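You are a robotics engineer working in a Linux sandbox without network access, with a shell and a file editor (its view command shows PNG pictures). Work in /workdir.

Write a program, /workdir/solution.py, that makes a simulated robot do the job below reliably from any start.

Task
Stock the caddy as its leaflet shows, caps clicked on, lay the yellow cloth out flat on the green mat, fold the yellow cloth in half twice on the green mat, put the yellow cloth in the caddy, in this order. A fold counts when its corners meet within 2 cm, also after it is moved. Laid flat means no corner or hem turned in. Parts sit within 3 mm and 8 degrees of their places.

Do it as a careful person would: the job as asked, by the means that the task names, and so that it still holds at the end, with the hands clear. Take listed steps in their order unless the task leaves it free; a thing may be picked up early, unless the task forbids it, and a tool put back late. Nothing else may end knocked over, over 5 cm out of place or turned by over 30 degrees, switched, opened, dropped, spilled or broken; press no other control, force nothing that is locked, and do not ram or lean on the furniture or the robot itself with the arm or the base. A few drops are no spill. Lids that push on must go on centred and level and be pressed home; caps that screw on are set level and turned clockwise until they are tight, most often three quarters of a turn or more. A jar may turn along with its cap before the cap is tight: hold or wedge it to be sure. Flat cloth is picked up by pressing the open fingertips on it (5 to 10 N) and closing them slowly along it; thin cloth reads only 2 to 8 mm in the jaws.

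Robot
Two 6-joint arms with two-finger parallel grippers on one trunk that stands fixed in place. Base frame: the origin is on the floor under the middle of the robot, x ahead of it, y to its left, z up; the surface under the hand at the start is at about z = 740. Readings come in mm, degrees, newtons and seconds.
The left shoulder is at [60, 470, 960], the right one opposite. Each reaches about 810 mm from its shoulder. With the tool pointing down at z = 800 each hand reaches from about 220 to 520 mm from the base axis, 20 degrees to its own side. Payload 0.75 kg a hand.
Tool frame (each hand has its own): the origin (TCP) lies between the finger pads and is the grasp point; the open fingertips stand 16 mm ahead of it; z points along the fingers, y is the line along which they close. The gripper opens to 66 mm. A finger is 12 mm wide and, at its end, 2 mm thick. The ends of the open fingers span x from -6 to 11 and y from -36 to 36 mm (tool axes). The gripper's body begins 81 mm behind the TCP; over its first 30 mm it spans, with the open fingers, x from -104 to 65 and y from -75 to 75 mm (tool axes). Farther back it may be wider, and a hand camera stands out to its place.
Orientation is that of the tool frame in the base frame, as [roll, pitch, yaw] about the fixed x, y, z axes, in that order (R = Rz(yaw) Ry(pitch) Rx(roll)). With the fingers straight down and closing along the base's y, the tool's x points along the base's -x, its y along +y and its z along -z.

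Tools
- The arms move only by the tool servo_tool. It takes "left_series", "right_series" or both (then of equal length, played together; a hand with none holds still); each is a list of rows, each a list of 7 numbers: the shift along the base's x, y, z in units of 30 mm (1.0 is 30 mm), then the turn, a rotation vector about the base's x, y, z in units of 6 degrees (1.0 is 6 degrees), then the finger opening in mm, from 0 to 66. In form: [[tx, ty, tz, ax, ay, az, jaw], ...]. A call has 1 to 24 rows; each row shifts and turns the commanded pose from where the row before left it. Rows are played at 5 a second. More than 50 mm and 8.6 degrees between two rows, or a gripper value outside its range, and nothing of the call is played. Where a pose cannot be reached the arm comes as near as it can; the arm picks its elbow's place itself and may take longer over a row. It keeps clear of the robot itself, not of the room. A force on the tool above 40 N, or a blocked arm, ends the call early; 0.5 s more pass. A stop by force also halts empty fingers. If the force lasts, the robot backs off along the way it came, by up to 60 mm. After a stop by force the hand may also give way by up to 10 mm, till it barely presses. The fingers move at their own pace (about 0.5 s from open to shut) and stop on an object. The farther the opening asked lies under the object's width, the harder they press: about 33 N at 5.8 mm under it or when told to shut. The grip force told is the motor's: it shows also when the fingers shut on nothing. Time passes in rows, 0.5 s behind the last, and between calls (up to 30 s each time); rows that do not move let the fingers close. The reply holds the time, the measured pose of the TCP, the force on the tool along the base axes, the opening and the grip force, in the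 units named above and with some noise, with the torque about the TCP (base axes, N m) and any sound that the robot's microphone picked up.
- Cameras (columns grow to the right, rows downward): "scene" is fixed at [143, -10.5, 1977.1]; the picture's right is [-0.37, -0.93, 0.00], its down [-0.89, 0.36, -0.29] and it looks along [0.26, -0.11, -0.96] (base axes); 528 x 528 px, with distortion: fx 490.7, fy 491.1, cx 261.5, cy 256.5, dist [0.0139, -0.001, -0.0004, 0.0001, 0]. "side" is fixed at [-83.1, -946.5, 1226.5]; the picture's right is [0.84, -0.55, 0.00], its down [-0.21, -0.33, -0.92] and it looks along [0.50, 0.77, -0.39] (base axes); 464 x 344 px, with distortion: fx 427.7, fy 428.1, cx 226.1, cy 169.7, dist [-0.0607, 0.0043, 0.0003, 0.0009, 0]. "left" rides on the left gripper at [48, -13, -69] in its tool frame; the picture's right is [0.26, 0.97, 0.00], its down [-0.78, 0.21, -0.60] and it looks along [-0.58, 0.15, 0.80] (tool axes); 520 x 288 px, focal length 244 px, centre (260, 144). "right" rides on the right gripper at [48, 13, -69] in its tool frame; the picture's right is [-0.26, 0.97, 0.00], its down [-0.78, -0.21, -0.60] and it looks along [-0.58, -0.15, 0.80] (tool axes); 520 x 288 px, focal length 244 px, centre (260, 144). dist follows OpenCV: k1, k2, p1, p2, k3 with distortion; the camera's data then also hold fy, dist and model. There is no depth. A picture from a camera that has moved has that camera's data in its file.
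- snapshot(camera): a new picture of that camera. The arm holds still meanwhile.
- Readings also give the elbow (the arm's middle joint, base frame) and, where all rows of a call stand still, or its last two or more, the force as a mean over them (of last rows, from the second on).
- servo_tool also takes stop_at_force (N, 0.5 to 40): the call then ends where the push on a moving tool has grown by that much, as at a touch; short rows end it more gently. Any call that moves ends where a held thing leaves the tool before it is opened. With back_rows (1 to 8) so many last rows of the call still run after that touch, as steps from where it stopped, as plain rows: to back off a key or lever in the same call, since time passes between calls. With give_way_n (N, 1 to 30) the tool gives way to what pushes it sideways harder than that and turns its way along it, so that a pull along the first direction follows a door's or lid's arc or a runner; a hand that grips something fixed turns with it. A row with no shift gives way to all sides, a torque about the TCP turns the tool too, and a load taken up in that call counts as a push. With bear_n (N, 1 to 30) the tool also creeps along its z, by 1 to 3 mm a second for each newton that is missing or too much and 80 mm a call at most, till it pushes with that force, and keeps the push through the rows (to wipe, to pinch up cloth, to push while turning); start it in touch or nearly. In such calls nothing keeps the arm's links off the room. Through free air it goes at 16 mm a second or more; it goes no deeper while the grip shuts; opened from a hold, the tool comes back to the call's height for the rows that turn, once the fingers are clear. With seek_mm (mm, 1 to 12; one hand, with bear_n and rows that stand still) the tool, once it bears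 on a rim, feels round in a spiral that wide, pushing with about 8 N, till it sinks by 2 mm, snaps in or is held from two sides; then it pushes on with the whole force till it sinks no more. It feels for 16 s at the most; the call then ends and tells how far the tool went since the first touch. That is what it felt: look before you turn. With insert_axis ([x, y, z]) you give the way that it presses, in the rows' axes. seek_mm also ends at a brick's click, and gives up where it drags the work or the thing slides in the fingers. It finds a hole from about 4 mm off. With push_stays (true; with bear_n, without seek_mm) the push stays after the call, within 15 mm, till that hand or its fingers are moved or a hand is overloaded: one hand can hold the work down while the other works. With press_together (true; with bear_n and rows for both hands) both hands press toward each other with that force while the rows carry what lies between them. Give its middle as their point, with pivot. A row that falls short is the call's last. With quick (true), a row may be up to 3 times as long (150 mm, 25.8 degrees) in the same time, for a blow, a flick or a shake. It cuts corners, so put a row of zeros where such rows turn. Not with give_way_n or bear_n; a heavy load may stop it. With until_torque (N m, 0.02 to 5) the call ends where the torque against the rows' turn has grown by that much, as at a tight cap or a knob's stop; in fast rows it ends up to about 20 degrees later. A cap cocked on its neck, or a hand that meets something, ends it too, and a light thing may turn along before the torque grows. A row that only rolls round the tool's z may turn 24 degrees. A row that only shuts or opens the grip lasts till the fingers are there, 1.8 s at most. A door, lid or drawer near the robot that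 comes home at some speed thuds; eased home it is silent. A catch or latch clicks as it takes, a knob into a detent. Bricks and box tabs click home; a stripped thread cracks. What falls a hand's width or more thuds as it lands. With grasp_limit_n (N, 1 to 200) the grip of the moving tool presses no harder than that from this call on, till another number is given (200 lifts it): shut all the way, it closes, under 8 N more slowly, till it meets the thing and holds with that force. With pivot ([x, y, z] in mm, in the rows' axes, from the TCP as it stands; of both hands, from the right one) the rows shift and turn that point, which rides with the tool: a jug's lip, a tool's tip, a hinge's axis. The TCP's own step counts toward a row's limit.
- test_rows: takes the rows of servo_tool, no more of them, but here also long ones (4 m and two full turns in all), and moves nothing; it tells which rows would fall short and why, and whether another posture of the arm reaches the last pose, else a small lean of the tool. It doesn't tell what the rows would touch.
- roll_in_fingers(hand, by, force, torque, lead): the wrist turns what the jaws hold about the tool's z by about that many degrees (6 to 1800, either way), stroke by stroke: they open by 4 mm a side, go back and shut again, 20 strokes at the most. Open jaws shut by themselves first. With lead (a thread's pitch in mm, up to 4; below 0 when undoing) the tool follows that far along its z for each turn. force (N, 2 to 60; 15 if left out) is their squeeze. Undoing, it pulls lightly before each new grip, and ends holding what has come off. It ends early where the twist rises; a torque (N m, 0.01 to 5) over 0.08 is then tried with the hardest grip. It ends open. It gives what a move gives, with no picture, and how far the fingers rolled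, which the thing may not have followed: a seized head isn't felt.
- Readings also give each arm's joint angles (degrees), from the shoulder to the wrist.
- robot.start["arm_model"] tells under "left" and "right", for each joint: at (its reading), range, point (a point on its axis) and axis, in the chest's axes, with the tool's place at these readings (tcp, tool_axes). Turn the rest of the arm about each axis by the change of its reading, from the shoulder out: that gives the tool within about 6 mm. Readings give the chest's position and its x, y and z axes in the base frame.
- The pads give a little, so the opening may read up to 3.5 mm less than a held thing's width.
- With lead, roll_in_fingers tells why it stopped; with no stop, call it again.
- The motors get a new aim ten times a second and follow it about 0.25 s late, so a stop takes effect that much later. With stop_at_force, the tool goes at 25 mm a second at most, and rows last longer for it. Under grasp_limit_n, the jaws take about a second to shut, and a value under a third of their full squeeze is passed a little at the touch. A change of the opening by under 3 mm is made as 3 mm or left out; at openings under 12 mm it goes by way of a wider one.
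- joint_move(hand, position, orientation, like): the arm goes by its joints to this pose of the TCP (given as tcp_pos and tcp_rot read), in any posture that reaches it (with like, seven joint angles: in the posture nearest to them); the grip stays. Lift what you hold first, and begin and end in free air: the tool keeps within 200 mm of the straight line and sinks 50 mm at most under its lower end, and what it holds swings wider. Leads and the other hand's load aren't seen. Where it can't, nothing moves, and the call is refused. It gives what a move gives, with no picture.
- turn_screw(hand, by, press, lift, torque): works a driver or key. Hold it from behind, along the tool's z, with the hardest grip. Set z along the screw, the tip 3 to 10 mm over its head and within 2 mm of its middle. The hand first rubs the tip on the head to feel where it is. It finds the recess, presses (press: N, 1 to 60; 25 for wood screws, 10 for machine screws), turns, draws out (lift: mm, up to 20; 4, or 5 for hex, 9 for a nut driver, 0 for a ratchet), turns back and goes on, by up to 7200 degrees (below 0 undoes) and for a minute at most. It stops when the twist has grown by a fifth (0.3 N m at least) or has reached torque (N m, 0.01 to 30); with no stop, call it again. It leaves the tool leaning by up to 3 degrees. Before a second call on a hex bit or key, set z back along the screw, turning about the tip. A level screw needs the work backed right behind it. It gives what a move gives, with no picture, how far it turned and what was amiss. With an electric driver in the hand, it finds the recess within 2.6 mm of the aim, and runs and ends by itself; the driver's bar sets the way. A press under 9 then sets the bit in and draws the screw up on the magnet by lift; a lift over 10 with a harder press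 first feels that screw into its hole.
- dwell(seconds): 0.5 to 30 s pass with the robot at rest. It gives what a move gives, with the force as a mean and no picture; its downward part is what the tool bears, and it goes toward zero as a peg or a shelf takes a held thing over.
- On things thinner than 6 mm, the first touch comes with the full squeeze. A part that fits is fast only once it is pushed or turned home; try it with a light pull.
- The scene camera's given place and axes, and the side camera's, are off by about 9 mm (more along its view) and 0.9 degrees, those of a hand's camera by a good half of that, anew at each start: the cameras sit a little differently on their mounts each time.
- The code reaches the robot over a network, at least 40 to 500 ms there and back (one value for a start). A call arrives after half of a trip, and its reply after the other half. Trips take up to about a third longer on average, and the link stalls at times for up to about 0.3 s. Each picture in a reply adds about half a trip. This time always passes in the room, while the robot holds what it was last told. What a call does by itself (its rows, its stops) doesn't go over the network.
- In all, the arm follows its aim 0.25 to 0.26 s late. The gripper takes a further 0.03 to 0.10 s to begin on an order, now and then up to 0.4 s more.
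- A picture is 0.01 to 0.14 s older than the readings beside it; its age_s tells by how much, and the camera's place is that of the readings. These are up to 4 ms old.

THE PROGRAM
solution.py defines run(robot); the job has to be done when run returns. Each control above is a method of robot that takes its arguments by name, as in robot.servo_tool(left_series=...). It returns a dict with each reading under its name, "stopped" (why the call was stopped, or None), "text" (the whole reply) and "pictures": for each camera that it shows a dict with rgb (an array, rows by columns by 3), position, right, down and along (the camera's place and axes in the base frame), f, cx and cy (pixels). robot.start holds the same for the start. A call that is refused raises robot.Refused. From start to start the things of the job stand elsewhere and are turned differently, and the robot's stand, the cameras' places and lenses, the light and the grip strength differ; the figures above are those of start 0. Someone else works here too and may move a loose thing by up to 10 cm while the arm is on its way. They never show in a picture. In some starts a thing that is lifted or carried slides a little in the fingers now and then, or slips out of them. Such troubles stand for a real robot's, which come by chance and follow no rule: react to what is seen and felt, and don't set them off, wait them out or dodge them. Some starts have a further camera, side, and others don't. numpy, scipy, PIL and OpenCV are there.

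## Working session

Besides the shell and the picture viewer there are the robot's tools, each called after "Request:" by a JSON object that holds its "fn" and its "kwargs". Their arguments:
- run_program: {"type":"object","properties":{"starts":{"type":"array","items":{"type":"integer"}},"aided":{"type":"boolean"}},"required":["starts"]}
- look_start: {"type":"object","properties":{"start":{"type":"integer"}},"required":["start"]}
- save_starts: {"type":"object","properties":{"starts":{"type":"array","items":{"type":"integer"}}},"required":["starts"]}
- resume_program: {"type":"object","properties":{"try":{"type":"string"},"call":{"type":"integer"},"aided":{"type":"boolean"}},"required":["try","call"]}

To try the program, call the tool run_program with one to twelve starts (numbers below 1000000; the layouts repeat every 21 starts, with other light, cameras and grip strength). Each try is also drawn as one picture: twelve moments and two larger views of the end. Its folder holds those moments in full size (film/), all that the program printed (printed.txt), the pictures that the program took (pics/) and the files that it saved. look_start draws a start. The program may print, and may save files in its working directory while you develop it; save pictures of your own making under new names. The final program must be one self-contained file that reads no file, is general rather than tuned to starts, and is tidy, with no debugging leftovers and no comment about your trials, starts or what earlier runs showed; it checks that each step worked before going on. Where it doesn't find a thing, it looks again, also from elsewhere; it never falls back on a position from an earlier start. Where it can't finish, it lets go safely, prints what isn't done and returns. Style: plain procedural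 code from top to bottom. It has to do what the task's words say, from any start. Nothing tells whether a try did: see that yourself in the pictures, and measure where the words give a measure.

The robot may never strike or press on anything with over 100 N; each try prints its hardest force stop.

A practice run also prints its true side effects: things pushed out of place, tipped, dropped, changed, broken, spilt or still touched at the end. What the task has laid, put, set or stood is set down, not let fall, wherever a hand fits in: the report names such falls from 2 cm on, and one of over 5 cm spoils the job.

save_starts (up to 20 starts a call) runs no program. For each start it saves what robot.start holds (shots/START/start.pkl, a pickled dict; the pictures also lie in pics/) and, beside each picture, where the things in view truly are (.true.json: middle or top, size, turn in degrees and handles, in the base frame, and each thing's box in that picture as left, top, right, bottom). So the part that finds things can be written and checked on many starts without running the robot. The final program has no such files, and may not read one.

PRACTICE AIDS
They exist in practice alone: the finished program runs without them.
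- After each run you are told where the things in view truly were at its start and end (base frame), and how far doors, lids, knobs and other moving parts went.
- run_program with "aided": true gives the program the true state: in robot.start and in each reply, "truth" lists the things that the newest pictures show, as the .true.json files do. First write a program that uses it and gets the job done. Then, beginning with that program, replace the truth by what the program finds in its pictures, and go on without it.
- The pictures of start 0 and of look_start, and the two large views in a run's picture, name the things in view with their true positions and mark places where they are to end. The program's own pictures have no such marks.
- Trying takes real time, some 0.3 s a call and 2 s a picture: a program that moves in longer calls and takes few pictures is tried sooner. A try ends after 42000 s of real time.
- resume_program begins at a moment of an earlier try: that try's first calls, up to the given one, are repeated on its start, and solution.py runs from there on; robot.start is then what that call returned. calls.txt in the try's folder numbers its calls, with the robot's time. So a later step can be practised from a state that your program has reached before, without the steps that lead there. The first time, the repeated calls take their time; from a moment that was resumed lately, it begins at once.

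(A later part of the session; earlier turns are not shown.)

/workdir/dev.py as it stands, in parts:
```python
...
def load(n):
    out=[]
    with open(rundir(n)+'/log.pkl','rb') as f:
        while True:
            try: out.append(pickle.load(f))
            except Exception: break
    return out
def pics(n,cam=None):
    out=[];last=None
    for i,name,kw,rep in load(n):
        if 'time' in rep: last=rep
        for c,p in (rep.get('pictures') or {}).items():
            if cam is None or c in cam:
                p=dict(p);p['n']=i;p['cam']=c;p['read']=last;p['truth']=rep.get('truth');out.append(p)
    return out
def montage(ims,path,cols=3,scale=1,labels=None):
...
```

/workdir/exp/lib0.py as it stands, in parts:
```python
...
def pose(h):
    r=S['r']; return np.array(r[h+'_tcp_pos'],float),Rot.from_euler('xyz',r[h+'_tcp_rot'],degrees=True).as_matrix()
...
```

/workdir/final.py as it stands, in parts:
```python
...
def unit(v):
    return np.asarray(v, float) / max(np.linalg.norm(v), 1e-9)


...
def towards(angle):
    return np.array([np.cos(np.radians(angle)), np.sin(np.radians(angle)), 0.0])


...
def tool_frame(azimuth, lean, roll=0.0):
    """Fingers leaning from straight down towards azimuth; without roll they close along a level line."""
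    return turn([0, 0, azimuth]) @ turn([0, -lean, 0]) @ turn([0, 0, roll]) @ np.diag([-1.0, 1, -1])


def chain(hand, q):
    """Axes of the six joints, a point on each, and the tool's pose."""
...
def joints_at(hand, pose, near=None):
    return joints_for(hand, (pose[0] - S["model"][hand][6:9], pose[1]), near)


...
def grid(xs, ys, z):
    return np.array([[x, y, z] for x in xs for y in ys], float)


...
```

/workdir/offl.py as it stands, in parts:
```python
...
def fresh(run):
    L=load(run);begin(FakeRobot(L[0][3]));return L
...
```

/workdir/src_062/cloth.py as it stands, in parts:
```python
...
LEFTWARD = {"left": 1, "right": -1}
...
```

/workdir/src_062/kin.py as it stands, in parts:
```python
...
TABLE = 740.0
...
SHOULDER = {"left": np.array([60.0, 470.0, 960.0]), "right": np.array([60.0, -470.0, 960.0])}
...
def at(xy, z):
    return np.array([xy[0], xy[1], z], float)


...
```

```bash
cd /workdir && grep -H "scene" runs/062_*/dbg.txt runs/054_*/dbg.txt runs/053_*/dbg.txt runs/032_*/dbg.txt| grep -v "first sight" | cut -c1-200; head -40 runs/062_start92/dbg.txt | cut -c1-260; ls shots
```

```text
runs/062_start101/dbg.txt:[33 40s] scene [-0.3 -0.6  0.6  2.2 -3.   3.1] [240, 238, 234] 255.39887919169644 [ 498.4 -262.1   -0.4]
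runs/062_start102/dbg.txt:[34 54s] scene [-0.2  0.4 -1.5  4.8 -6.1 25.7] [217, 217, 218] 262.7826593667306 [ 510.8 -302.9    0.8]
runs/062_start84/dbg.txt:[33 40s] scene [ 1.   0.1  1.   5.9 -1.3 -2. ] [188, 189, 187] 248.55129157601914 [ 494.6 -310.7    0.4]
runs/062_start85/dbg.txt:[33 41s] scene [  0.4  -0.1  -1.   -4.6   4.2 -10.5] [183, 178, 173] 239.74246501508412 [ 487.7 -255.1    0.8]
runs/062_start87/dbg.txt:[33 41s] scene [-0.8 -1.6 -0.3 -3.9  3.2  6. ] [253, 251, 254] 302.53465512637337 [ 549.3 -253.     0.4]
runs/062_start89/dbg.txt:[33 43s] scene [  0.2  -0.6   1.8 -17.9  -7.8  23.6] [194, 203, 197] 267.45382241720216 [ 510.3 -278.    -1.9]
runs/062_start92/dbg.txt:[33 38s] scene [ 2.7  0.4  1.8 -0.4  0.9  0.4] [34, 25, 26] 289.6176881360183 [ 495.6 -254.9    1. ]
runs/062_start93/dbg.txt:[33 42s] scene [ 0.2  1.  -0.8 -0.8 -0.5  2.6] [153, 75, 156] 253.38075578773027 [ 498.4 -257.5    0. ]
runs/062_start95/dbg.txt:[33 39s] scene [-0.2  0.7  0.1 -3.3  1.9  6.7] [179, 174, 179] 251.43390236571372 [ 494.4 -162.9   -0. ]
runs/062_start96/dbg.txt:[33 38s] scene [ 0.9  0.  -0.6  4.9 -0.5 -9. ] [200, 202, 194] 249.42617163237185 [ 496.4 -254.9    0.5]
runs/062_start97/dbg.txt:[33 46s] scene [  0.1  -0.8  -0.1  -3.7   8.7 -21.9] [234, 229, 232] 249.53709955159167 [ 493.5 -261.2   -0.2]
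runs/062_start98/dbg.txt:[33 46s] scene [-0.2 -0.7 -0.1 -2.4  4.7 -8. ] [239, 238, 236] 250.33385320089502 [ 495.3 -258.2    0. ]
runs/054_start42/dbg.txt:[33 47s] scene [-0.   0.1 -0.9  2.8  3.  -6.2] [179, 178, 182] 249.1819955276967 [ 497.  -310.7    0.9]
runs/054_start64/dbg.txt:[34 47s] scene [-0.6 -0.5 -0.8 -4.6  8.6 -0.6] [214, 218, 209] 244.07853346873446 [ 488.1 -252.4    0.2]
runs/054_start65/dbg.txt:[33 40s] scene [  0.1  -0.7   0.2   3.7   0.4 -11. ] [220, 214, 223] 253.1389238077628 [ 496.1 -210.9   -0.3]
runs/054_start66/dbg.txt:[33 52s] scene [ 0.1  0.2 -1.1 -0.1  8.4  2.8] [245, 241, 244] 303.4653872170304 [ 549.5 -254.9    0.5]
runs/054_start68/dbg.txt:[33 56s] scene [-1.4 -0.3  2.   3.9  7.3  1.4] [204, 202, 206] 267.8416289514841 [ 511.6 -277.7   -1.9]
runs/054_start69/dbg.txt:[33 51s] scene [ 0.1  0.   0.7 -4.6  4.3 -6.9] [234, 233, 233] 255.55042140127057 [ 500.6 -251.2    0.4]
runs/054_start75/dbg.txt:[33 45s] scene [-0.6 -0.9 -0.2 -4.2  5.4 -9.2] [240, 241, 241] 249.35023037558813 [ 496.2 -255.8    0.6]
runs/054_start78/dbg.txt:[33 46s] scene [-0.3  0.5 -0.6 -0.6  2.5 -4.6] [232, 235, 239] 252.2711117384195 [ 495.3 -259.7   -0.1]
runs/054_start79/dbg.txt:[33 42s] scene [ -0.7  -0.6  -0.6   2.9   0.2 -10.4] [188, 184, 184] 257.6735989617389 [ 500.7 -260.8   -0.2]
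runs/054_start80/dbg.txt:[33 43s] scene [ 1.1  1.4  0.2  0.8  3.6 -1.5] [117, 114, 111] 254.07646130825196 [ 498.1 -261.7   -0.3]
runs/054_start81/dbg.txt:[33 44s] scene [ 0.8  0.3 -1.   0.6  0.5  0.8] [192, 192, 189] 265.16754856798235 [ 512.  -304.5    0.7]
runs/054_start83/dbg.txt:[33 45s] scene [  0.6   0.   -0.6  -1.    3.9 -10.7] [215, 216, 218] 260.25963023157817 [ 504.3 -257.7   -0.1]
runs/053_start43/dbg.txt:[33 42s] scene [ -0.6   0.6  -0.2  -2.4   8.6 -14.2] [211, 205, 211] 245.73483562185453 [ 489.7 -254.6    0.1]
runs/053_start46/dbg.txt:[33 49s] scene [ -1.4  -0.1  -0.5   3.8   7.2 -27. ] [236, 234, 231] 253.25654750919216 [ 497.3 -250.7    0.8]
runs/053_start47/dbg.txt:[33 43s] scene [ 0.3  1.4  2.5 -0.6 -1.   8.6] [244, 243, 240] 270.89053325527016 [ 510.9 -277.3   -2.1]
runs/053_start48/dbg.txt:[33 48s] scene [ 0.7 -0.8 -1.3 -2.   1.3  3.2] [250, 244, 248] 252.6194158501242 [ 498.6 -250.1    0.5]
runs/053_start49/dbg.txt:[33 40s] scene [ -0.3  -0.6   0.5   0.5   1.4 -10.6] [251, 254, 247] 260.631411494914 [ 502.6 -262.8   -0.3]
runs/053_start50/dbg.txt:[34 42s] scene [-0.5 -0.6 -0.  -1.2 -1.9  5.1] [211, 219, 224] 248.81005764827194 [ 495.8 -253.1    0.7]
runs/053_start54/dbg.txt:[33 39s] scene [ 0.   0.1 -1.3  7.3 -3.7  7.6] [221, 208, 219] 249.4269572533372 [ 497.4 -253.7    0.5]
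runs/053_start56/dbg.txt:[33 41s] scene [-0.3  0.8  0.1 -1.1  2.6  9.5] [233, 231, 230] 252.29055945312382 [ 497.3 -256.7    0. ]
runs/053_start57/dbg.txt:[33 46s] scene [ -0.2   0.3  -0.3  -0.    7.5 -15.9] [253, 247, 251] 251.50039112784515 [ 494.5 -259.8   -0. ]
runs/053_start58/dbg.txt:[33 41s] scene [ 0.9 -0.3  0.3  2.4  0.8 -0. ] [240, 242, 238] 256.68613162548536 [ 499.7 -262.     0.1]
runs/053_start61/dbg.txt:[33 43s] scene [-0.7  0.3  0.2  0.8 -0.7 13.1] [234, 237, 232] 253.44302157734018 [ 497.4 -313.2   -0.2]
runs/032_start23/dbg.txt:[33 49s] scene [-0.7 -0.7  0.9  1.9 -4.2 -5.2] [229, 249, 209] 256.89803009936725 [ 497.9 -211.9   -0.1]
runs/032_start24/dbg.txt:[33 46s] scene [-1.1 -0.8 -0.1 -3.8 -1.1  3.2] [217, 218, 214] 308.3061542728317 [ 554.3 -255.6    0.2]
runs/032_start25/dbg.txt:[33 40s] scene [ 0.6  0.3 -0.8  0.6 -0.7 -3.1] [235, 238, 247] 251.1522793840673 [ 497.2 -252.1    0.6]
runs/032_start29/dbg.txt:[34 46s] scene [-1.3 -0.9  0.1 -0.3 -0.1 -5.4] [259, 264, 263] 247.52604237124018 [ 494.5 -254.1    0.6]
runs/032_start30/dbg.txt:[33 41s] scene [ 0.3 -0.5  0.3  1.2  6.4 -0.2] [218, 220, 218] 255.3258458978549 [ 499.3 -256.6   -0.3]
runs/032_start31/dbg.txt:[35 52s] scene [ 1.3  0.5 -1.4  1.7  3.9 14.7] [224, 214, 215] 241.9572725870084 [ 492.  -243.3    1.6]
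runs/032_start32/dbg.txt:[33 47s] scene [ 0.3  0.5 -0.6 -2.4  1.2 13.8] [220, 221, 224] 251.71311260445287 [ 495.5 -163.2   -0.1]
runs/032_start33/dbg.txt:[33 44s] scene [ 0.4 -0.4 -0.6  0.7 -0.7 15.4] [222, 215, 225] 252.84104481055488 [ 496.6 -255.8    0.4]
runs/032_start34/dbg.txt:[33 56s] scene [ -0.2   0.9   0.3   3.9  -8.2 -14.6] [176, 176, 112] 248.54898564018407 [ 493.3 -262.1   -0.4]
runs/032_start38/dbg.txt:[33 43s] scene [ 0.3 -0.2  0.1 -0.2  2.6 -0.9] [226, 226, 219] 254.0122711883796 [ 499.  -262.1   -0.2]
runs/032_start39/dbg.txt:[33 47s] scene [ 0.7 -0.1 -0.   6.7 -5.1 14.4] [241, 246, 246] 263.9895444862292 [ 510.  -302.7    0.3]
runs/032_start41/dbg.txt:[33 47s] scene [ -0.5   0.4  -0.1  -0.8  -3.4 -20.7] [156, 159, 157] 255.68797178968384 [ 505.7 -261.3   -0.1]
[2 3s] first sight scene [(array([ 411., -311.,    2.]), np.float32(0.67)), (array([ 445., -326.,   26.]), np.float32(0.69)), (array([ 456., -304.,    6.]), np.float32(0.68)), (array([ 456., -300.,    8.]), np.float32(0.48))]
[4 5s] first sight right [(array([ 521., -262.,    0.]), np.float32(0.78)), (array([ 524., -262.,    2.]), np.float32(0.91)), (array([ 524., -262.,    2.]), np.float32(0.9)), (array([ 509., -274.,    6.]), np.float32(0.57))]
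[14 14s] calib right [ 0.   0.1 -0.5  1.9  1.1  0.1 -0.   0.  -2.2  0.1  0.2  0.6 -4.  -5.2  2.6] [ 495.6 -254.9    1. ] [167 163 118 133 164 173] [176 163 119 133 175 179] [0.99, 0.99, 1.03]
[29 32s] calib left [  1.3   0.3  -1.3  -2.4   1.8  -2.2 -10.7   1.7  -0.8   0.2  -0.3   0.3   3.2  -3.2   0.3] [ 495.6 -254.9    1. ] [184 182 164 151] [187 183 165 160] [1.0, 0.98, 1.02]
[33 38s] scene [ 2.7  0.4  1.8 -0.4  0.9  0.4] [34, 25, 26] 289.6176881360183 [ 495.6 -254.9    1. ]
[33 38s] seen bottle [ 300.9 -388.4   -3.4] 0.47 0.79
[33 38s] seen tube [ 375.  -473.5   39.8] 0.34 0.7
[33 38s] seen tube [ 536.6 -503.1   19.9] 0.31 0.13
[33 38s] seen tube [ 301.5 -390.3   30.8] 0.31 0.33
[33 38s] seen brush [363.9  42.6  89. ] 0.38 0.21
[33 38s] seen brush [371.5  91.  -69.2] 0.25 0.58
[33 38s] seen brush [422.9 -23.6  35.1] 0.24 0.23
[33 38s] seen puffer [415.3 -68.3   3.4] 0.7 0.98
[33 38s] seen lid [ 319.5 -153.6   29.5] 0.76 0.81
[33 38s] seen cap [ 473.8 -419.3  -15.7] 0.8 0.98
[35 44s] first bottle [ 299.1 -388.1  -51.7] 0.7 0.58
[35 44s] plans [[1.9, 20.0, -41.1, 30.0, 34.0], [1.9, 20.0, 78.9, 30.0, 34.0]]
[39 49s] second [ 299.7 -386.5  -53.6] 0.8 [ 299.6 -386.5  -53.3] 20 -41 30
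[42 51s] off [-0.3 -0.8 -0.4]
[43 53s] width 32.0 22.1
[47 61s] caddy agrees 1.27 0.9
[47 61s]    at [-46.3 -20.3  87.9] [-10.4, -4.3, -1.7] 
[51 63s] sight [-0.  -0.   0.   0.6  0.5 -1.2  0.   0.   0.  -0.4 -0.1  1.5 -1.   1.2  1.3 -0.9 -1.2  0.1  0.  -0. ] 0.84 [278, 84] [72, 158] bottle EST [-9.3 -9.1 34.7] 1 TRUE (array([-9.5, -9.5]), 35.0, 1)
[51 63s]    at [-11.4  -3.2  12.7] [-12.0, -7.0, -0.2] 
[51 63s]    at [-11.4  -3.2  12.7] [-12.0, -7.0, -0.2] 
[52 65s]    at [-4.1 -1.4  6.4] [-12.7, -7.3, 0.8] 
[52 65s]    at [-4.1 -1.4  6.4] [-12.7, -7.3, 0.8] 
[53 66s]    at [-3.1  0.   1.5] [-11.8, -6.3, 0.9] 
[53 66s]    at [-3.1  0.   1.5] [-11.8, -6.3, 0.9] 
[54 67s]    at [ 0.6  0.1 -3.7] [-11.8, -6.8, 2.5] 
[55 68s]    at [  0.6   0.2 -14. ] [-14.3, -7.5, 0.6] 
[56 70s]    at [  1.5   0.4 -21. ] [-3.1, -2.9, 2.6] 
[61 73s] sight [ 0.  -0.1  0.   0.5  0.5 -1.2  0.   0.   0.  -0.4 -0.1  1.3 -0.1  0.   0.1  0.3 -0.1 -0.  -0.  -0. ] 0.87 [259, 78] [33, 121] bottle EST [ 0.7  1.1 -0.5] 0 TRUE (array([0.5, 1.5]), 0.0, 1)
[64 79s] DONE bottle (array([-0.5,  1.5]), 0.0, 0)
[67 83s] first tube [ 373.4 -473.     7.5] 0.55 0.88
[67 83s] plans [[2.4, 20.0, -60.5, 45.0, 24.0], [2.4, 20.0, 59.5, 45.0, 24.0]]
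[71 86s] second [ 373.8 -469.6   -2.9] 0.67 [ 373.8 -470.1   -8.1] 20 -61 45
[74 90s] off [-0.1  0.  -0.7]
[75 91s] width 22.7 18.7
[79 100s] caddy agrees 1.21 1.2
0
1
10
11
12
13
14
15
16
17
18
19
2
3
4
5
6
7
8
9
```

View /workdir/runs/062_start92/pics/000_scene.png

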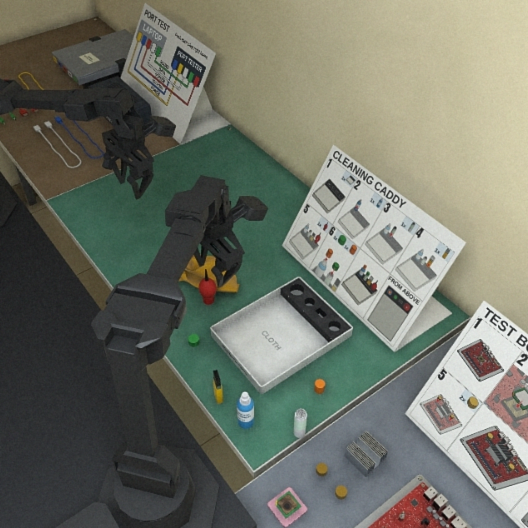

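```bash
cd /workdir && python3 - <<'E'
from dev import *
ims=[];lab=[]
for r in ['062_start92','053_start50','032_start29','062_start93','054_start80','032_start41']:
    P=[p for p in pics('runs/'+r,['scene']) if 30<p['n']<37]
    ims.append(P[0]['rgb']);lab.append(r+str(np.round(P[0]['position'])))
montage(ims,'v/a.jpg',cols=3,labels=lab)
E
```

```text
(no output)
```

View /workdir/v/a.jpg

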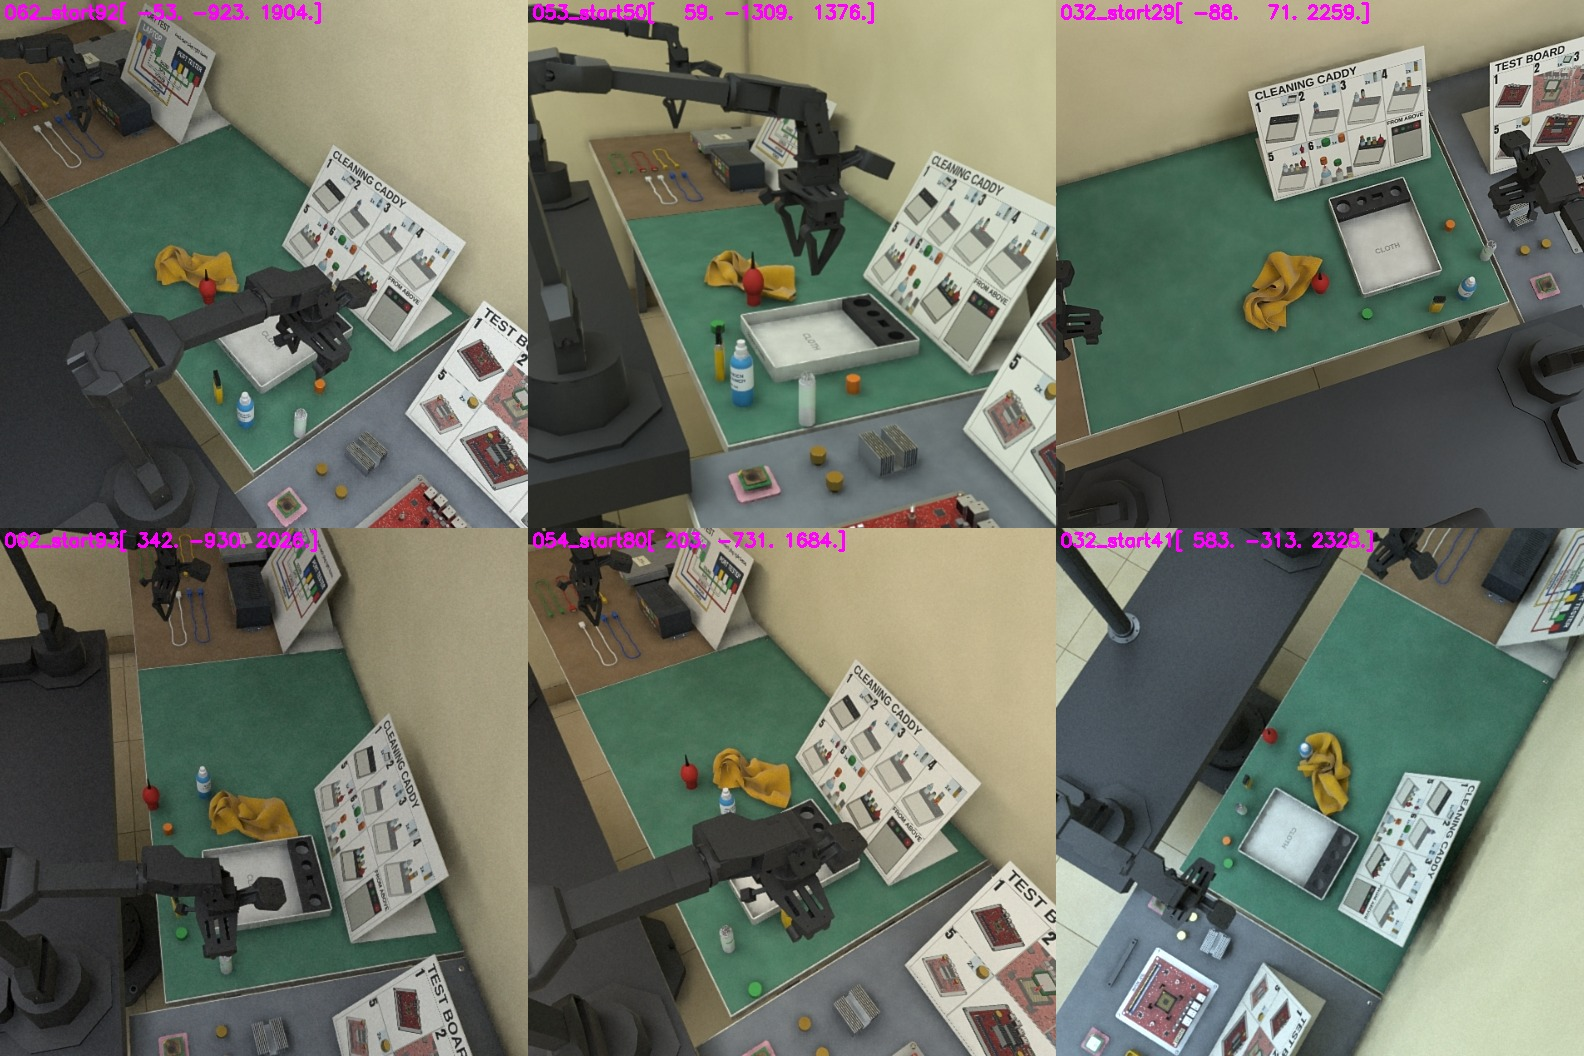

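```bash
cd /workdir && head -12 runs/062_start92/calls.txt | cut -c1-600; cat runs/062_start92/pics/004_right.json | head -50; ls runs/062_start92/film; cat src/kin.py
```

```text
1 2.6 s servo_tool
2 2.6 s snapshot
3 4.8 s servo_tool
4 4.9 s snapshot
5 6.7 s servo_tool
6 6.7 s snapshot
7 8.3 s servo_tool
8 8.3 s snapshot
9 10.3 s servo_tool
10 10.4 s snapshot
11 12.2 s servo_tool
12 12.2 s snapshot
{"position": [250.4, -260.3, 1137.0], "right": [0.2394, 0.9701, -0.0406], "down": [0.8556, -0.191, 0.4812], "along": [0.459, -0.1499, -0.8757], "f": 244.3, "cx": 260.0, "cy": 144.0, "age_s": 0.03}00_0s.png
01_20s.png
02_57s.png
03_80s.png
04_114s.png
05_138s.png
06_182s.png
07_220s.png
08_305s.png
09_374s.png
10_422s.png
11_429s.png
from itertools import product

import numpy as np
import cv2
from scipy import ndimage
from scipy.optimize import least_squares
from scipy.spatial.transform import Rotation

# Lengths are in mm and angles in degrees. A pose is a pair (position, rotation matrix).

HANDS = ("left", "right")
TABLE = 740.0
UP = np.array([0.0, 0.0, 1.0])
SHOULDER = {"left": np.array([60.0, 470.0, 960.0]), "right": np.array([60.0, -470.0, 960.0])}
UPPER_ARM = np.array([59.55, 0.0, 300.0])
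FOREARM = 300.0
HAND_LENGTH = 199.7
FLANGE_TO_TOOL = np.array([[0.0, 0, 1], [0, 1, 0], [-1, 0, 0]])
JOINT_LOW = np.array([-170, -100, 20, -170, -100, -170])
JOINT_HIGH = np.array([170, 67, 172, 170, 122, 170])
OPEN = 66.0
TIP = 16.0

S = {}  # what the program knows at the moment: readings, commands, calibration, places of things


# ---------------------------------------------------------------- geometry and kinematics

def unit(v):
    return np.asarray(v, float) / max(np.linalg.norm(v), 1e-9)


def wrap(angle):
    return (angle + 180.0) % 360.0 - 180.0


def heading(v):
    return np.degrees(np.arctan2(v[1], v[0]))


def towards(angle):
    return np.array([np.cos(np.radians(angle)), np.sin(np.radians(angle)), 0.0])


def at(xy, z):
    return np.array([xy[0], xy[1], z], float)


def turn(vector):
    return cv2.Rodrigues(np.radians(np.asarray(vector, float)))[0]


def turn_vector(R):
    return Rotation.from_matrix(R).as_rotvec(degrees=True)


def tool_frame(azimuth, lean, roll=0.0):
    """Fingers leaning from straight down towards azimuth; without roll they close along a level line."""
    return turn([0, 0, azimuth]) @ turn([0, -lean, 0]) @ turn([0, 0, roll]) @ np.diag([-1.0, 1, -1])


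def chain(hand, q):
    """Axes of the six joints, a point on each, and the tool's pose."""
    R = turn([0, 0, q[0]])
    axes = [UP, R[:, 1], R[:, 1]]
    elbow = SHOULDER[hand] + R @ turn([0, q[1], 0]) @ UPPER_ARM
    R = R @ turn([0, q[1] + q[2] - 90, 0])
    wrist = elbow + FOREARM * R[:, 0]
    axes.append(R[:, 0])
    R = R @ turn([q[3], 0, 0])
    axes.append(R[:, 1])
    R = R @ turn([0, q[4], 0]) @ turn([q[5], 0, 0])
    axes.append(R[:, 0])
    points = [SHOULDER[hand], SHOULDER[hand], elbow, wrist, wrist, wrist]
    return np.array(axes), np.array(points), (wrist + HAND_LENGTH * R[:, 0], R @ FLANGE_TO_TOOL)


def joints_for(hand, pose, near=None):
    """Joint angles for a pose, elbow up, with the wrist turned nearest to `near`."""
    p, R = pose
    d = p - HAND_LENGTH * R[:, 2] - SHOULDER[hand]
    upper, span = np.linalg.norm(UPPER_ARM), np.linalg.norm(d)
    rise = np.degrees(np.arctan2(d[2], np.hypot(d[0], d[1])))
    at_shoulder = np.degrees(np.arccos(np.clip((upper**2 + span**2 - FOREARM**2) / (2 * upper * span), -1, 1)))
    at_wrist = np.degrees(np.arccos(np.clip((FOREARM**2 + span**2 - upper**2) / (2 * FOREARM * span), -1, 1)))
    q0 = heading(d)
    q1 = np.degrees(np.arctan2(UPPER_ARM[2], UPPER_ARM[0])) - rise - at_shoulder
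    q2 = at_wrist - rise + 90 - q1
    M = (turn([0, 0, q0]) @ turn([0, at_wrist - rise, 0])).T @ R @ FLANGE_TO_TOOL.T
    q3, q5 = np.degrees([np.arctan2(M[1, 0], -M[2, 0]), np.arctan2(M[0, 1], M[0, 2])])
    q4 = np.degrees(np.arccos(np.clip(M[0, 0], -1, 1)))
    options = [np.array([q0, q1, q2, q3, q4, q5]), np.array([q0, q1, q2, q3 + 180, -q4, q5 + 180])]
    if near is None:
        options[1][3:] = wrap(options[1][3:])
        return min(options, key=lambda q: abs(q[3]))
    return min((near + wrap(q - near) for q in options), key=lambda q: np.abs(q - near).sum())


def within_limits(hand, q):
    read = q - S["model"][hand][:6]
    return bool(np.all(read >= JOINT_LOW) and np.all(read <= JOINT_HIGH))


def blend(a, b, s):
    return a[0] + s * (b[0] - a[0]), turn(s * turn_vector(b[1] @ a[1].T)) @ a[1]
```

Request:
{"fn": "save_starts", "kwargs": {"starts": [900000,900001,900002,900003,900004,900005,900006,900007,900008,900009,900010,900011,900012,900013,900014,900015,900016,900017,900018,900019]}}

```text
shots/900000: start.pkl, pics/000_scene.true.json, pics/000_right.true.json, pics/000_left.true.json, pics/000_side.true.json
shots/900001: start.pkl, pics/000_scene.true.json, pics/000_right.true.json, pics/000_left.true.json, pics/000_side.true.json
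shots/900002: start.pkl, pics/000_scene.true.json, pics/000_right.true.json, pics/000_left.true.json, pics/000_side.true.json
shots/900003: start.pkl, pics/000_scene.true.json, pics/000_right.true.json, pics/000_left.true.json, pics/000_side.true.json
shots/900004: start.pkl, pics/000_scene.true.json, pics/000_right.true.json, pics/000_left.true.json, pics/000_side.true.json
shots/900005: start.pkl, pics/000_scene.true.json, pics/000_right.true.json, pics/000_left.true.json, pics/000_side.true.json
shots/900006: start.pkl, pics/000_scene.true.json, pics/000_right.true.json, pics/000_left.true.json, pics/000_side.true.json
shots/900007: start.pkl, pics/000_scene.true.json, pics/000_right.true.json, pics/000_left.true.json, pics/000_side.true.json
shots/900008: start.pkl, pics/000_scene.true.json, pics/000_right.true.json, pics/000_left.true.json, pics/000_side.true.json
shots/900009: start.pkl, pics/000_scene.true.json, pics/000_right.true.json, pics/000_left.true.json, pics/000_side.true.json
shots/900010: start.pkl, pics/000_scene.true.json, pics/000_right.true.json, pics/000_left.true.json, pics/000_side.true.json
shots/900011: start.pkl, pics/000_scene.true.json, pics/000_right.true.json, pics/000_left.true.json, pics/000_side.true.json
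shots/900012: start.pkl, pics/000_scene.true.json, pics/000_right.true.json, pics/000_left.true.json, pics/000_side.true.json
shots/900013: start.pkl, pics/000_scene.true.json, pics/000_right.true.json, pics/000_left.true.json, pics/000_side.true.json
shots/900014: start.pkl, pics/000_scene.true.json, pics/000_right.true.json, pics/000_left.true.json, pics/000_side.true.json
shots/900015: start.pkl, pics/000_scene.true.json, pics/000_right.true.json, pics/000_left.true.json, pics/000_side.true.json
shots/900016: start.pkl, pics/000_scene.true.json, pics/000_right.true.json, pics/000_left.true.json, pics/000_side.true.json
shots/900017: start.pkl, pics/000_scene.true.json, pics/000_right.true.json, pics/000_left.true.json, pics/000_side.true.json
shots/900018: start.pkl, pics/000_scene.true.json, pics/000_right.true.json, pics/000_left.true.json, pics/000_side.true.json
shots/900019: start.pkl, pics/000_scene.true.json, pics/000_right.true.json, pics/000_left.true.json, pics/000_side.true.json
```

Request:
{"fn": "save_starts", "kwargs": {"starts": [900020,900021,900022,900023,900024,900025,900026,900027,900028,900029,900030,900031,900032,900033,900034,900035,900036,900037,900038,900039]}}

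```text
shots/900020: start.pkl, pics/000_scene.true.json, pics/000_right.true.json, pics/000_left.true.json, pics/000_side.true.json
shots/900021: start.pkl, pics/000_scene.true.json, pics/000_right.true.json, pics/000_left.true.json, pics/000_side.true.json
shots/900022: start.pkl, pics/000_scene.true.json, pics/000_right.true.json, pics/000_left.true.json, pics/000_side.true.json
shots/900023: start.pkl, pics/000_scene.true.json, pics/000_right.true.json, pics/000_left.true.json, pics/000_side.true.json
shots/900024: start.pkl, pics/000_scene.true.json, pics/000_right.true.json, pics/000_left.true.json, pics/000_side.true.json
shots/900025: start.pkl, pics/000_scene.true.json, pics/000_right.true.json, pics/000_left.true.json, pics/000_side.true.json
shots/900026: start.pkl, pics/000_scene.true.json, pics/000_right.true.json, pics/000_left.true.json, pics/000_side.true.json
shots/900027: start.pkl, pics/000_scene.true.json, pics/000_right.true.json, pics/000_left.true.json, pics/000_side.true.json
shots/900028: start.pkl, pics/000_scene.true.json, pics/000_right.true.json, pics/000_left.true.json, pics/000_side.true.json
shots/900029: start.pkl, pics/000_scene.true.json, pics/000_right.true.json, pics/000_left.true.json, pics/000_side.true.json
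shots/900030: start.pkl, pics/000_scene.true.json, pics/000_right.true.json, pics/000_left.true.json, pics/000_side.true.json
shots/900031: start.pkl, pics/000_scene.true.json, pics/000_right.true.json, pics/000_left.true.json, pics/000_side.true.json
shots/900032: start.pkl, pics/000_scene.true.json, pics/000_right.true.json, pics/000_left.true.json, pics/000_side.true.json
shots/900033: start.pkl, pics/000_scene.true.json, pics/000_right.true.json, pics/000_left.true.json, pics/000_side.true.json
shots/900034: start.pkl, pics/000_scene.true.json, pics/000_right.true.json, pics/000_left.true.json, pics/000_side.true.json
shots/900035: start.pkl, pics/000_scene.true.json, pics/000_right.true.json, pics/000_left.true.json, pics/000_side.true.json
shots/900036: start.pkl, pics/000_scene.true.json, pics/000_right.true.json, pics/000_left.true.json, pics/000_side.true.json
shots/900037: start.pkl, pics/000_scene.true.json, pics/000_right.true.json, pics/000_left.true.json, pics/000_side.true.json
shots/900038: start.pkl, pics/000_scene.true.json, pics/000_right.true.json, pics/000_left.true.json, pics/000_side.true.json
shots/900039: start.pkl, pics/000_scene.true.json, pics/000_right.true.json, pics/000_left.true.json, pics/000_side.true.json
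```

Request:
{"fn": "save_starts", "kwargs": {"starts": [900040,900041,900042,900043,900044,900045,900046,900047,900048,900049,900050,900051,900052,900053,900054,900055,900056,900057,900058,900059]}}

```text
shots/900040: start.pkl, pics/000_scene.true.json, pics/000_right.true.json, pics/000_left.true.json, pics/000_side.true.json
shots/900041: start.pkl, pics/000_scene.true.json, pics/000_right.true.json, pics/000_left.true.json, pics/000_side.true.json
shots/900042: start.pkl, pics/000_scene.true.json, pics/000_right.true.json, pics/000_left.true.json, pics/000_side.true.json
shots/900043: start.pkl, pics/000_scene.true.json, pics/000_right.true.json, pics/000_left.true.json, pics/000_side.true.json
shots/900044: start.pkl, pics/000_scene.true.json, pics/000_right.true.json, pics/000_left.true.json, pics/000_side.true.json
shots/900045: start.pkl, pics/000_scene.true.json, pics/000_right.true.json, pics/000_left.true.json, pics/000_side.true.json
shots/900046: start.pkl, pics/000_scene.true.json, pics/000_right.true.json, pics/000_left.true.json, pics/000_side.true.json
shots/900047: start.pkl, pics/000_scene.true.json, pics/000_right.true.json, pics/000_left.true.json, pics/000_side.true.json
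shots/900048: start.pkl, pics/000_scene.true.json, pics/000_right.true.json, pics/000_left.true.json, pics/000_side.true.json
shots/900049: start.pkl, pics/000_scene.true.json, pics/000_right.true.json, pics/000_left.true.json, pics/000_side.true.json
shots/900050: start.pkl, pics/000_scene.true.json, pics/000_right.true.json, pics/000_left.true.json, pics/000_side.true.json
shots/900051: start.pkl, pics/000_scene.true.json, pics/000_right.true.json, pics/000_left.true.json, pics/000_side.true.json
shots/900052: start.pkl, pics/000_scene.true.json, pics/000_right.true.json, pics/000_left.true.json, pics/000_side.true.json
shots/900053: start.pkl, pics/000_scene.true.json, pics/000_right.true.json, pics/000_left.true.json, pics/000_side.true.json
shots/900054: start.pkl, pics/000_scene.true.json, pics/000_right.true.json, pics/000_left.true.json, pics/000_side.true.json
shots/900055: start.pkl, pics/000_scene.true.json, pics/000_right.true.json, pics/000_left.true.json, pics/000_side.true.json
shots/900056: start.pkl, pics/000_scene.true.json, pics/000_right.true.json, pics/000_left.true.json, pics/000_side.true.json
shots/900057: start.pkl, pics/000_scene.true.json, pics/000_right.true.json, pics/000_left.true.json, pics/000_side.true.json
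shots/900058: start.pkl, pics/000_scene.true.json, pics/000_right.true.json, pics/000_left.true.json, pics/000_side.true.json
shots/900059: start.pkl, pics/000_scene.true.json, pics/000_right.true.json, pics/000_left.true.json, pics/000_side.true.json
```

```bash
cd /workdir && python3 - <<'E'
from dev import *
import json,glob,os
ims=[];lab=[]
for d in sorted(glob.glob('shots/9000*'))[:40]:
    j=json.load(open(d+'/pics/000_scene.json'))
    im=cv2.imread(d+'/pics/000_scene.png')[:,:,::-1]
    ims.append(cv2.resize(im,(240,int(240*im.shape[0]/im.shape[1])),interpolation=cv2.INTER_AREA));lab.append(d[-2:]+' %d %d %d'%tuple(j['position']))
montage(ims,'v/a.jpg',cols=8,labels=lab)
E
```

```text
(no output)
```

View /workdir/v/a.jpg

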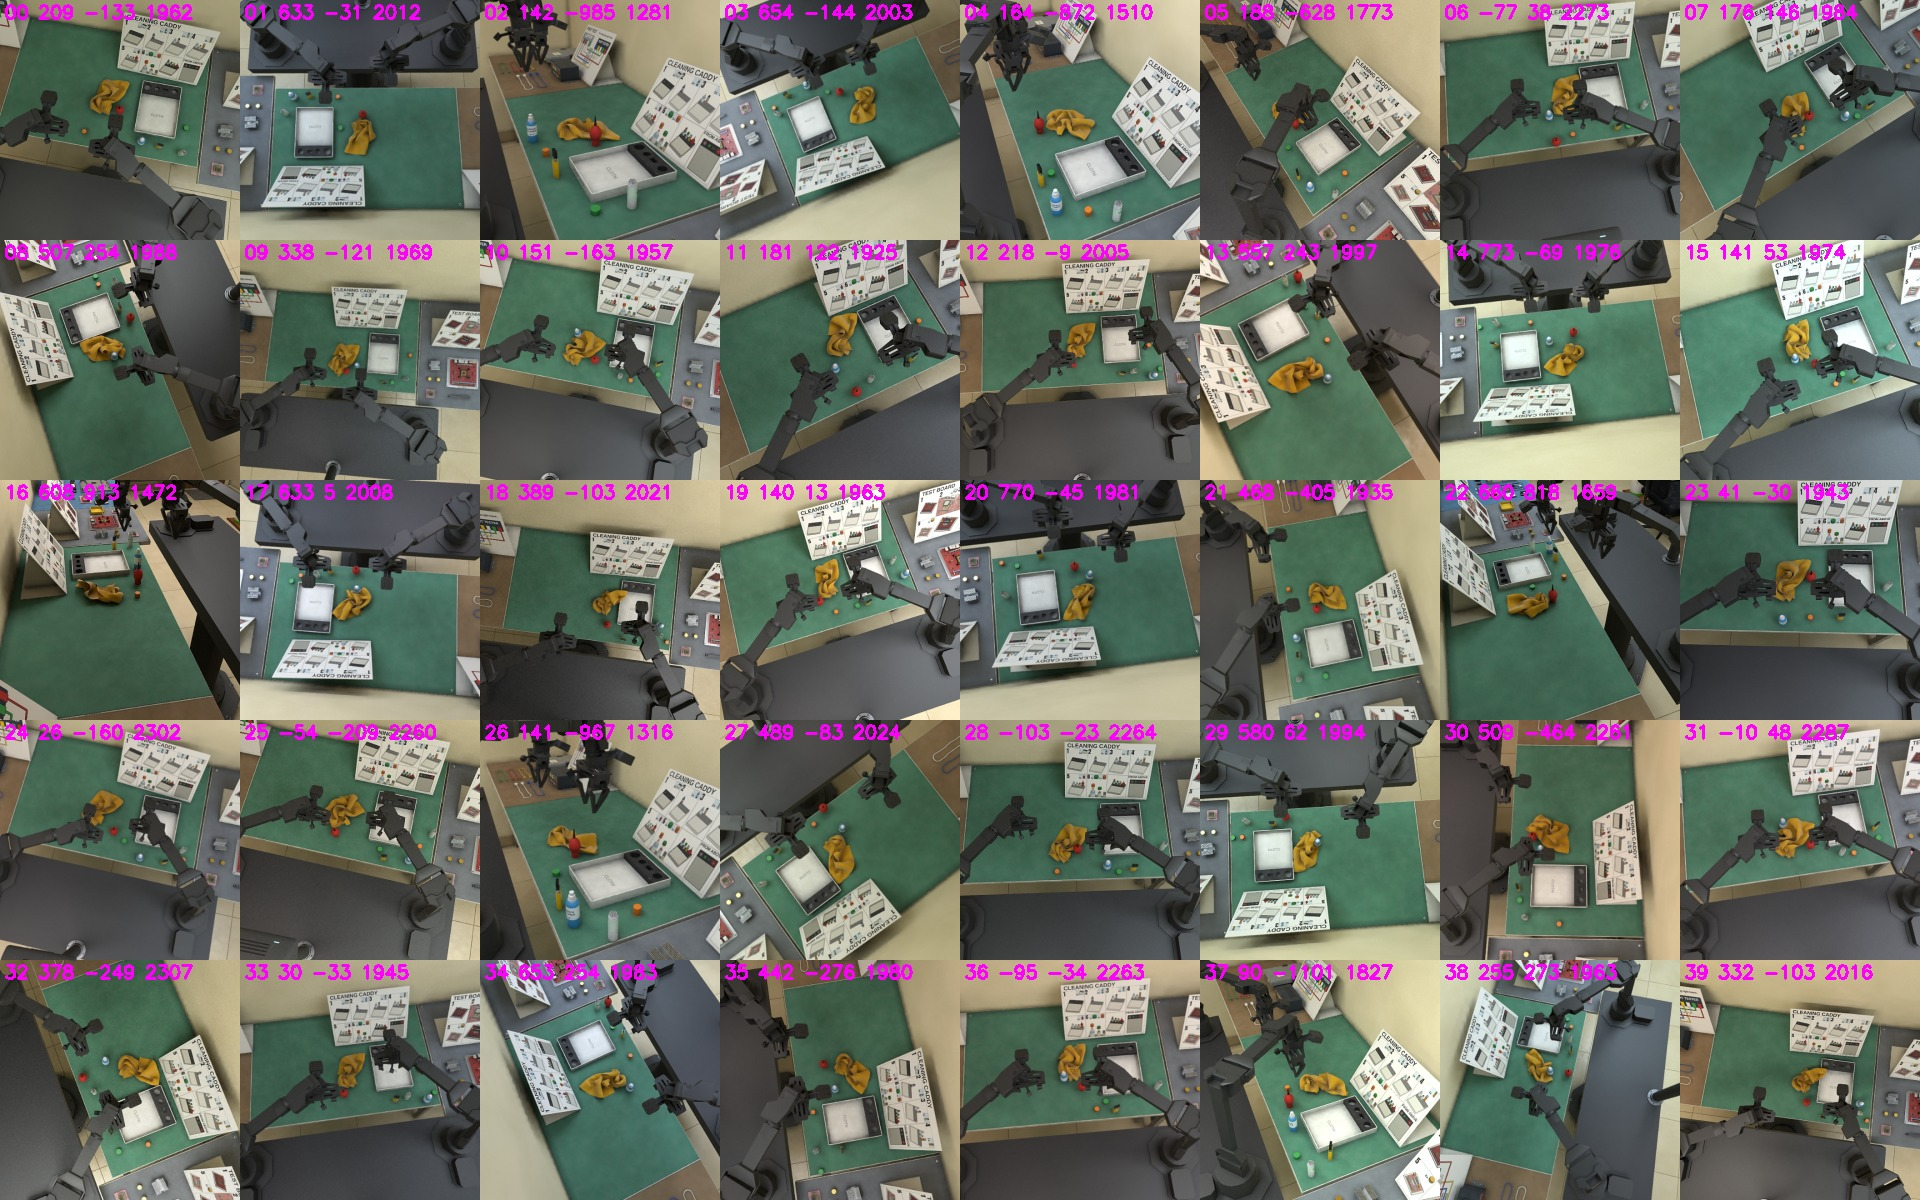

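```bash
cd /workdir && cat > t89.py <<'E'
from offl import *
import json,glob,os,pickle
L=fresh('runs/062_start92')
cams={}
for d in sorted(glob.glob('shots/*'))+sorted(glob.glob('runs/0[3-6]*_start*')):
    f=d+'/pics/000_scene.json'
    if os.path.exists(f): cams[os.path.basename(d).split('start')[-1]]=np.array(json.load(open(f))['position'])
sh=set()
for d in sorted(glob.glob('shots/*')):
    s=pickle.load(open(d+'/start.pkl','rb'))
    sh.add((tuple(np.round(s['chest position'],-1)),len(s['pictures'])))
print(sh)
def hidden_share(hand,pose,eye,places):
    joints=[*chain(hand,joints_at(hand,pose))[1][1:4],pose[0]]
    arm=np.vstack([np.linspace(a,b,8) for a,b in zip(joints,joints[1:])])-eye
    rays=np.array([unit(p-eye) for p in places])
    return (np.linalg.norm(np.cross(arm[:,None],rays),axis=2).min(0)<65).mean()
cad=grid(np.linspace(370,660,6),np.linspace(-400,-120,6),TABLE);clo=grid(np.linspace(280,600,6),np.linspace(-110,230,6),TABLE)
def park(hand,by):
    a=(-7 if hand=='left' else -2)+by*LEFTWARD[hand]
    return at(SHOULDER[hand]+315*towards(a),1010),tool_frame(a,0)
for k,e in cams.items():
    r=[(hidden_share('right',park('right',by),e,cad),hidden_share('right',park('right',by),e,clo)) for by in (0,25,50,-25)]
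    l=[(hidden_share('left',park('left',by),e,cad),hidden_share('left',park('left',by),e,clo)) for by in (0,25,50,-25)]
    if max(r[0])>0.1 or max(l[0])>0.1: print(k,e.round(),'R',np.round(r,1).tolist(),'L',np.round(l,1).tolist())
print(len(cams))
E
python3 t89.py
```

```text
{((np.float64(0.0), np.float64(0.0), np.float64(960.0)), 4)}
17 [ -139. -1088.  1638.] R [[0.3, 0.6], [0.4, 0.8], [0.8, 1.0], [0.1, 0.7]] L [[0.0, 0.0], [0.0, 0.0], [0.0, 0.0], [0.0, 0.0]]
8 [ -31. -938. 1188.] R [[0.0, 0.2], [0.1, 0.2], [0.3, 0.2], [0.0, 0.2]] L [[0.0, 0.0], [0.0, 0.0], [0.0, 0.0], [0.0, 0.0]]
9 [ 380. -890. 1557.] R [[0.3, 0.7], [0.3, 0.1], [0.0, 0.0], [0.1, 0.5]] L [[0.0, 0.0], [0.0, 0.0], [0.0, 0.0], [0.0, 0.0]]
900002 [ 142. -985. 1281.] R [[0.2, 0.4], [0.7, 0.3], [0.9, 0.8], [0.0, 0.2]] L [[0.0, 0.0], [0.0, 0.0], [0.0, 0.0], [0.0, 0.0]]
900004 [ 164. -873. 1510.] R [[0.5, 0.9], [0.9, 1.0], [0.5, 0.2], [0.1, 0.7]] L [[0.0, 0.0], [0.0, 0.0], [0.0, 0.0], [0.0, 0.0]]
900005 [ 188. -629. 1774.] R [[0.6, 0.0], [0.0, 0.0], [0.0, 0.0], [0.4, 0.3]] L [[0.0, 0.0], [0.0, 0.0], [0.0, 0.0], [0.0, 0.0]]
900016 [ 609.  913. 1472.] R [[0.0, 0.0], [0.0, 0.0], [0.0, 0.0], [0.0, 0.0]] L [[0.0, 0.1], [0.0, 0.0], [0.0, 0.0], [0.0, 0.0]]
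900026 [ 142. -968. 1316.] R [[0.2, 0.4], [0.7, 0.3], [0.9, 0.9], [0.0, 0.4]] L [[0.0, 0.0], [0.0, 0.0], [0.0, 0.0], [0.0, 0.0]]
900037 [   91. -1101.  1828.] R [[0.4, 0.9], [0.8, 0.4], [0.3, 0.1], [0.2, 0.8]] L [[0.0, 0.0], [0.0, 0.0], [0.0, 0.0], [0.0, 0.0]]
900052 [ 225. -910. 1467.] R [[0.5, 0.8], [0.9, 1.0], [0.4, 0.2], [0.1, 0.6]] L [[0.0, 0.0], [0.0, 0.0], [0.0, 0.0], [0.0, 0.0]]
900057 [ 197. -959. 1470.] R [[0.4, 0.6], [0.8, 0.9], [0.6, 0.6], [0.1, 0.6]] L [[0.0, 0.0], [0.0, 0.0], [0.0, 0.0], [0.0, 0.0]]
900058 [  210. -1016.  1350.] R [[0.2, 0.6], [0.8, 0.6], [0.5, 0.9], [0.0, 0.4]] L [[0.0, 0.0], [0.0, 0.0], [0.0, 0.0], [0.0, 0.0]]
900059 [ 137. -871. 1472.] R [[0.6, 0.8], [0.9, 1.0], [0.9, 0.6], [0.1, 0.6]] L [[0.0, 0.0], [0.0, 0.0], [0.0, 0.0], [0.0, 0.0]]
50 [   59. -1309.  1376.] R [[0.0, 0.3], [0.4, 0.4], [0.6, 0.7], [0.0, 0.1]] L [[0.0, 0.0], [0.0, 0.0], [0.0, 0.0], [0.0, 0.0]]
80 [ 203. -731. 1684.] R [[0.9, 0.2], [0.2, 0.0], [0.0, 0.0], [0.3, 0.8]] L [[0.0, 0.0], [0.0, 0.0], [0.0, 0.0], [0.0, 0.0]]
92 [ -53. -923. 1904.] R [[0.8, 0.4], [0.8, 0.1], [0.2, 0.1], [0.3, 0.7]] L [[0.0, 0.0], [0.0, 0.0], [0.0, 0.0], [0.0, 0.0]]
93 [ 342. -930. 2026.] R [[0.4, 0.1], [0.1, 0.0], [0.0, 0.0], [0.1, 0.3]] L [[0.0, 0.0], [0.0, 0.0], [0.0, 0.0], [0.0, 0.0]]
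127
```

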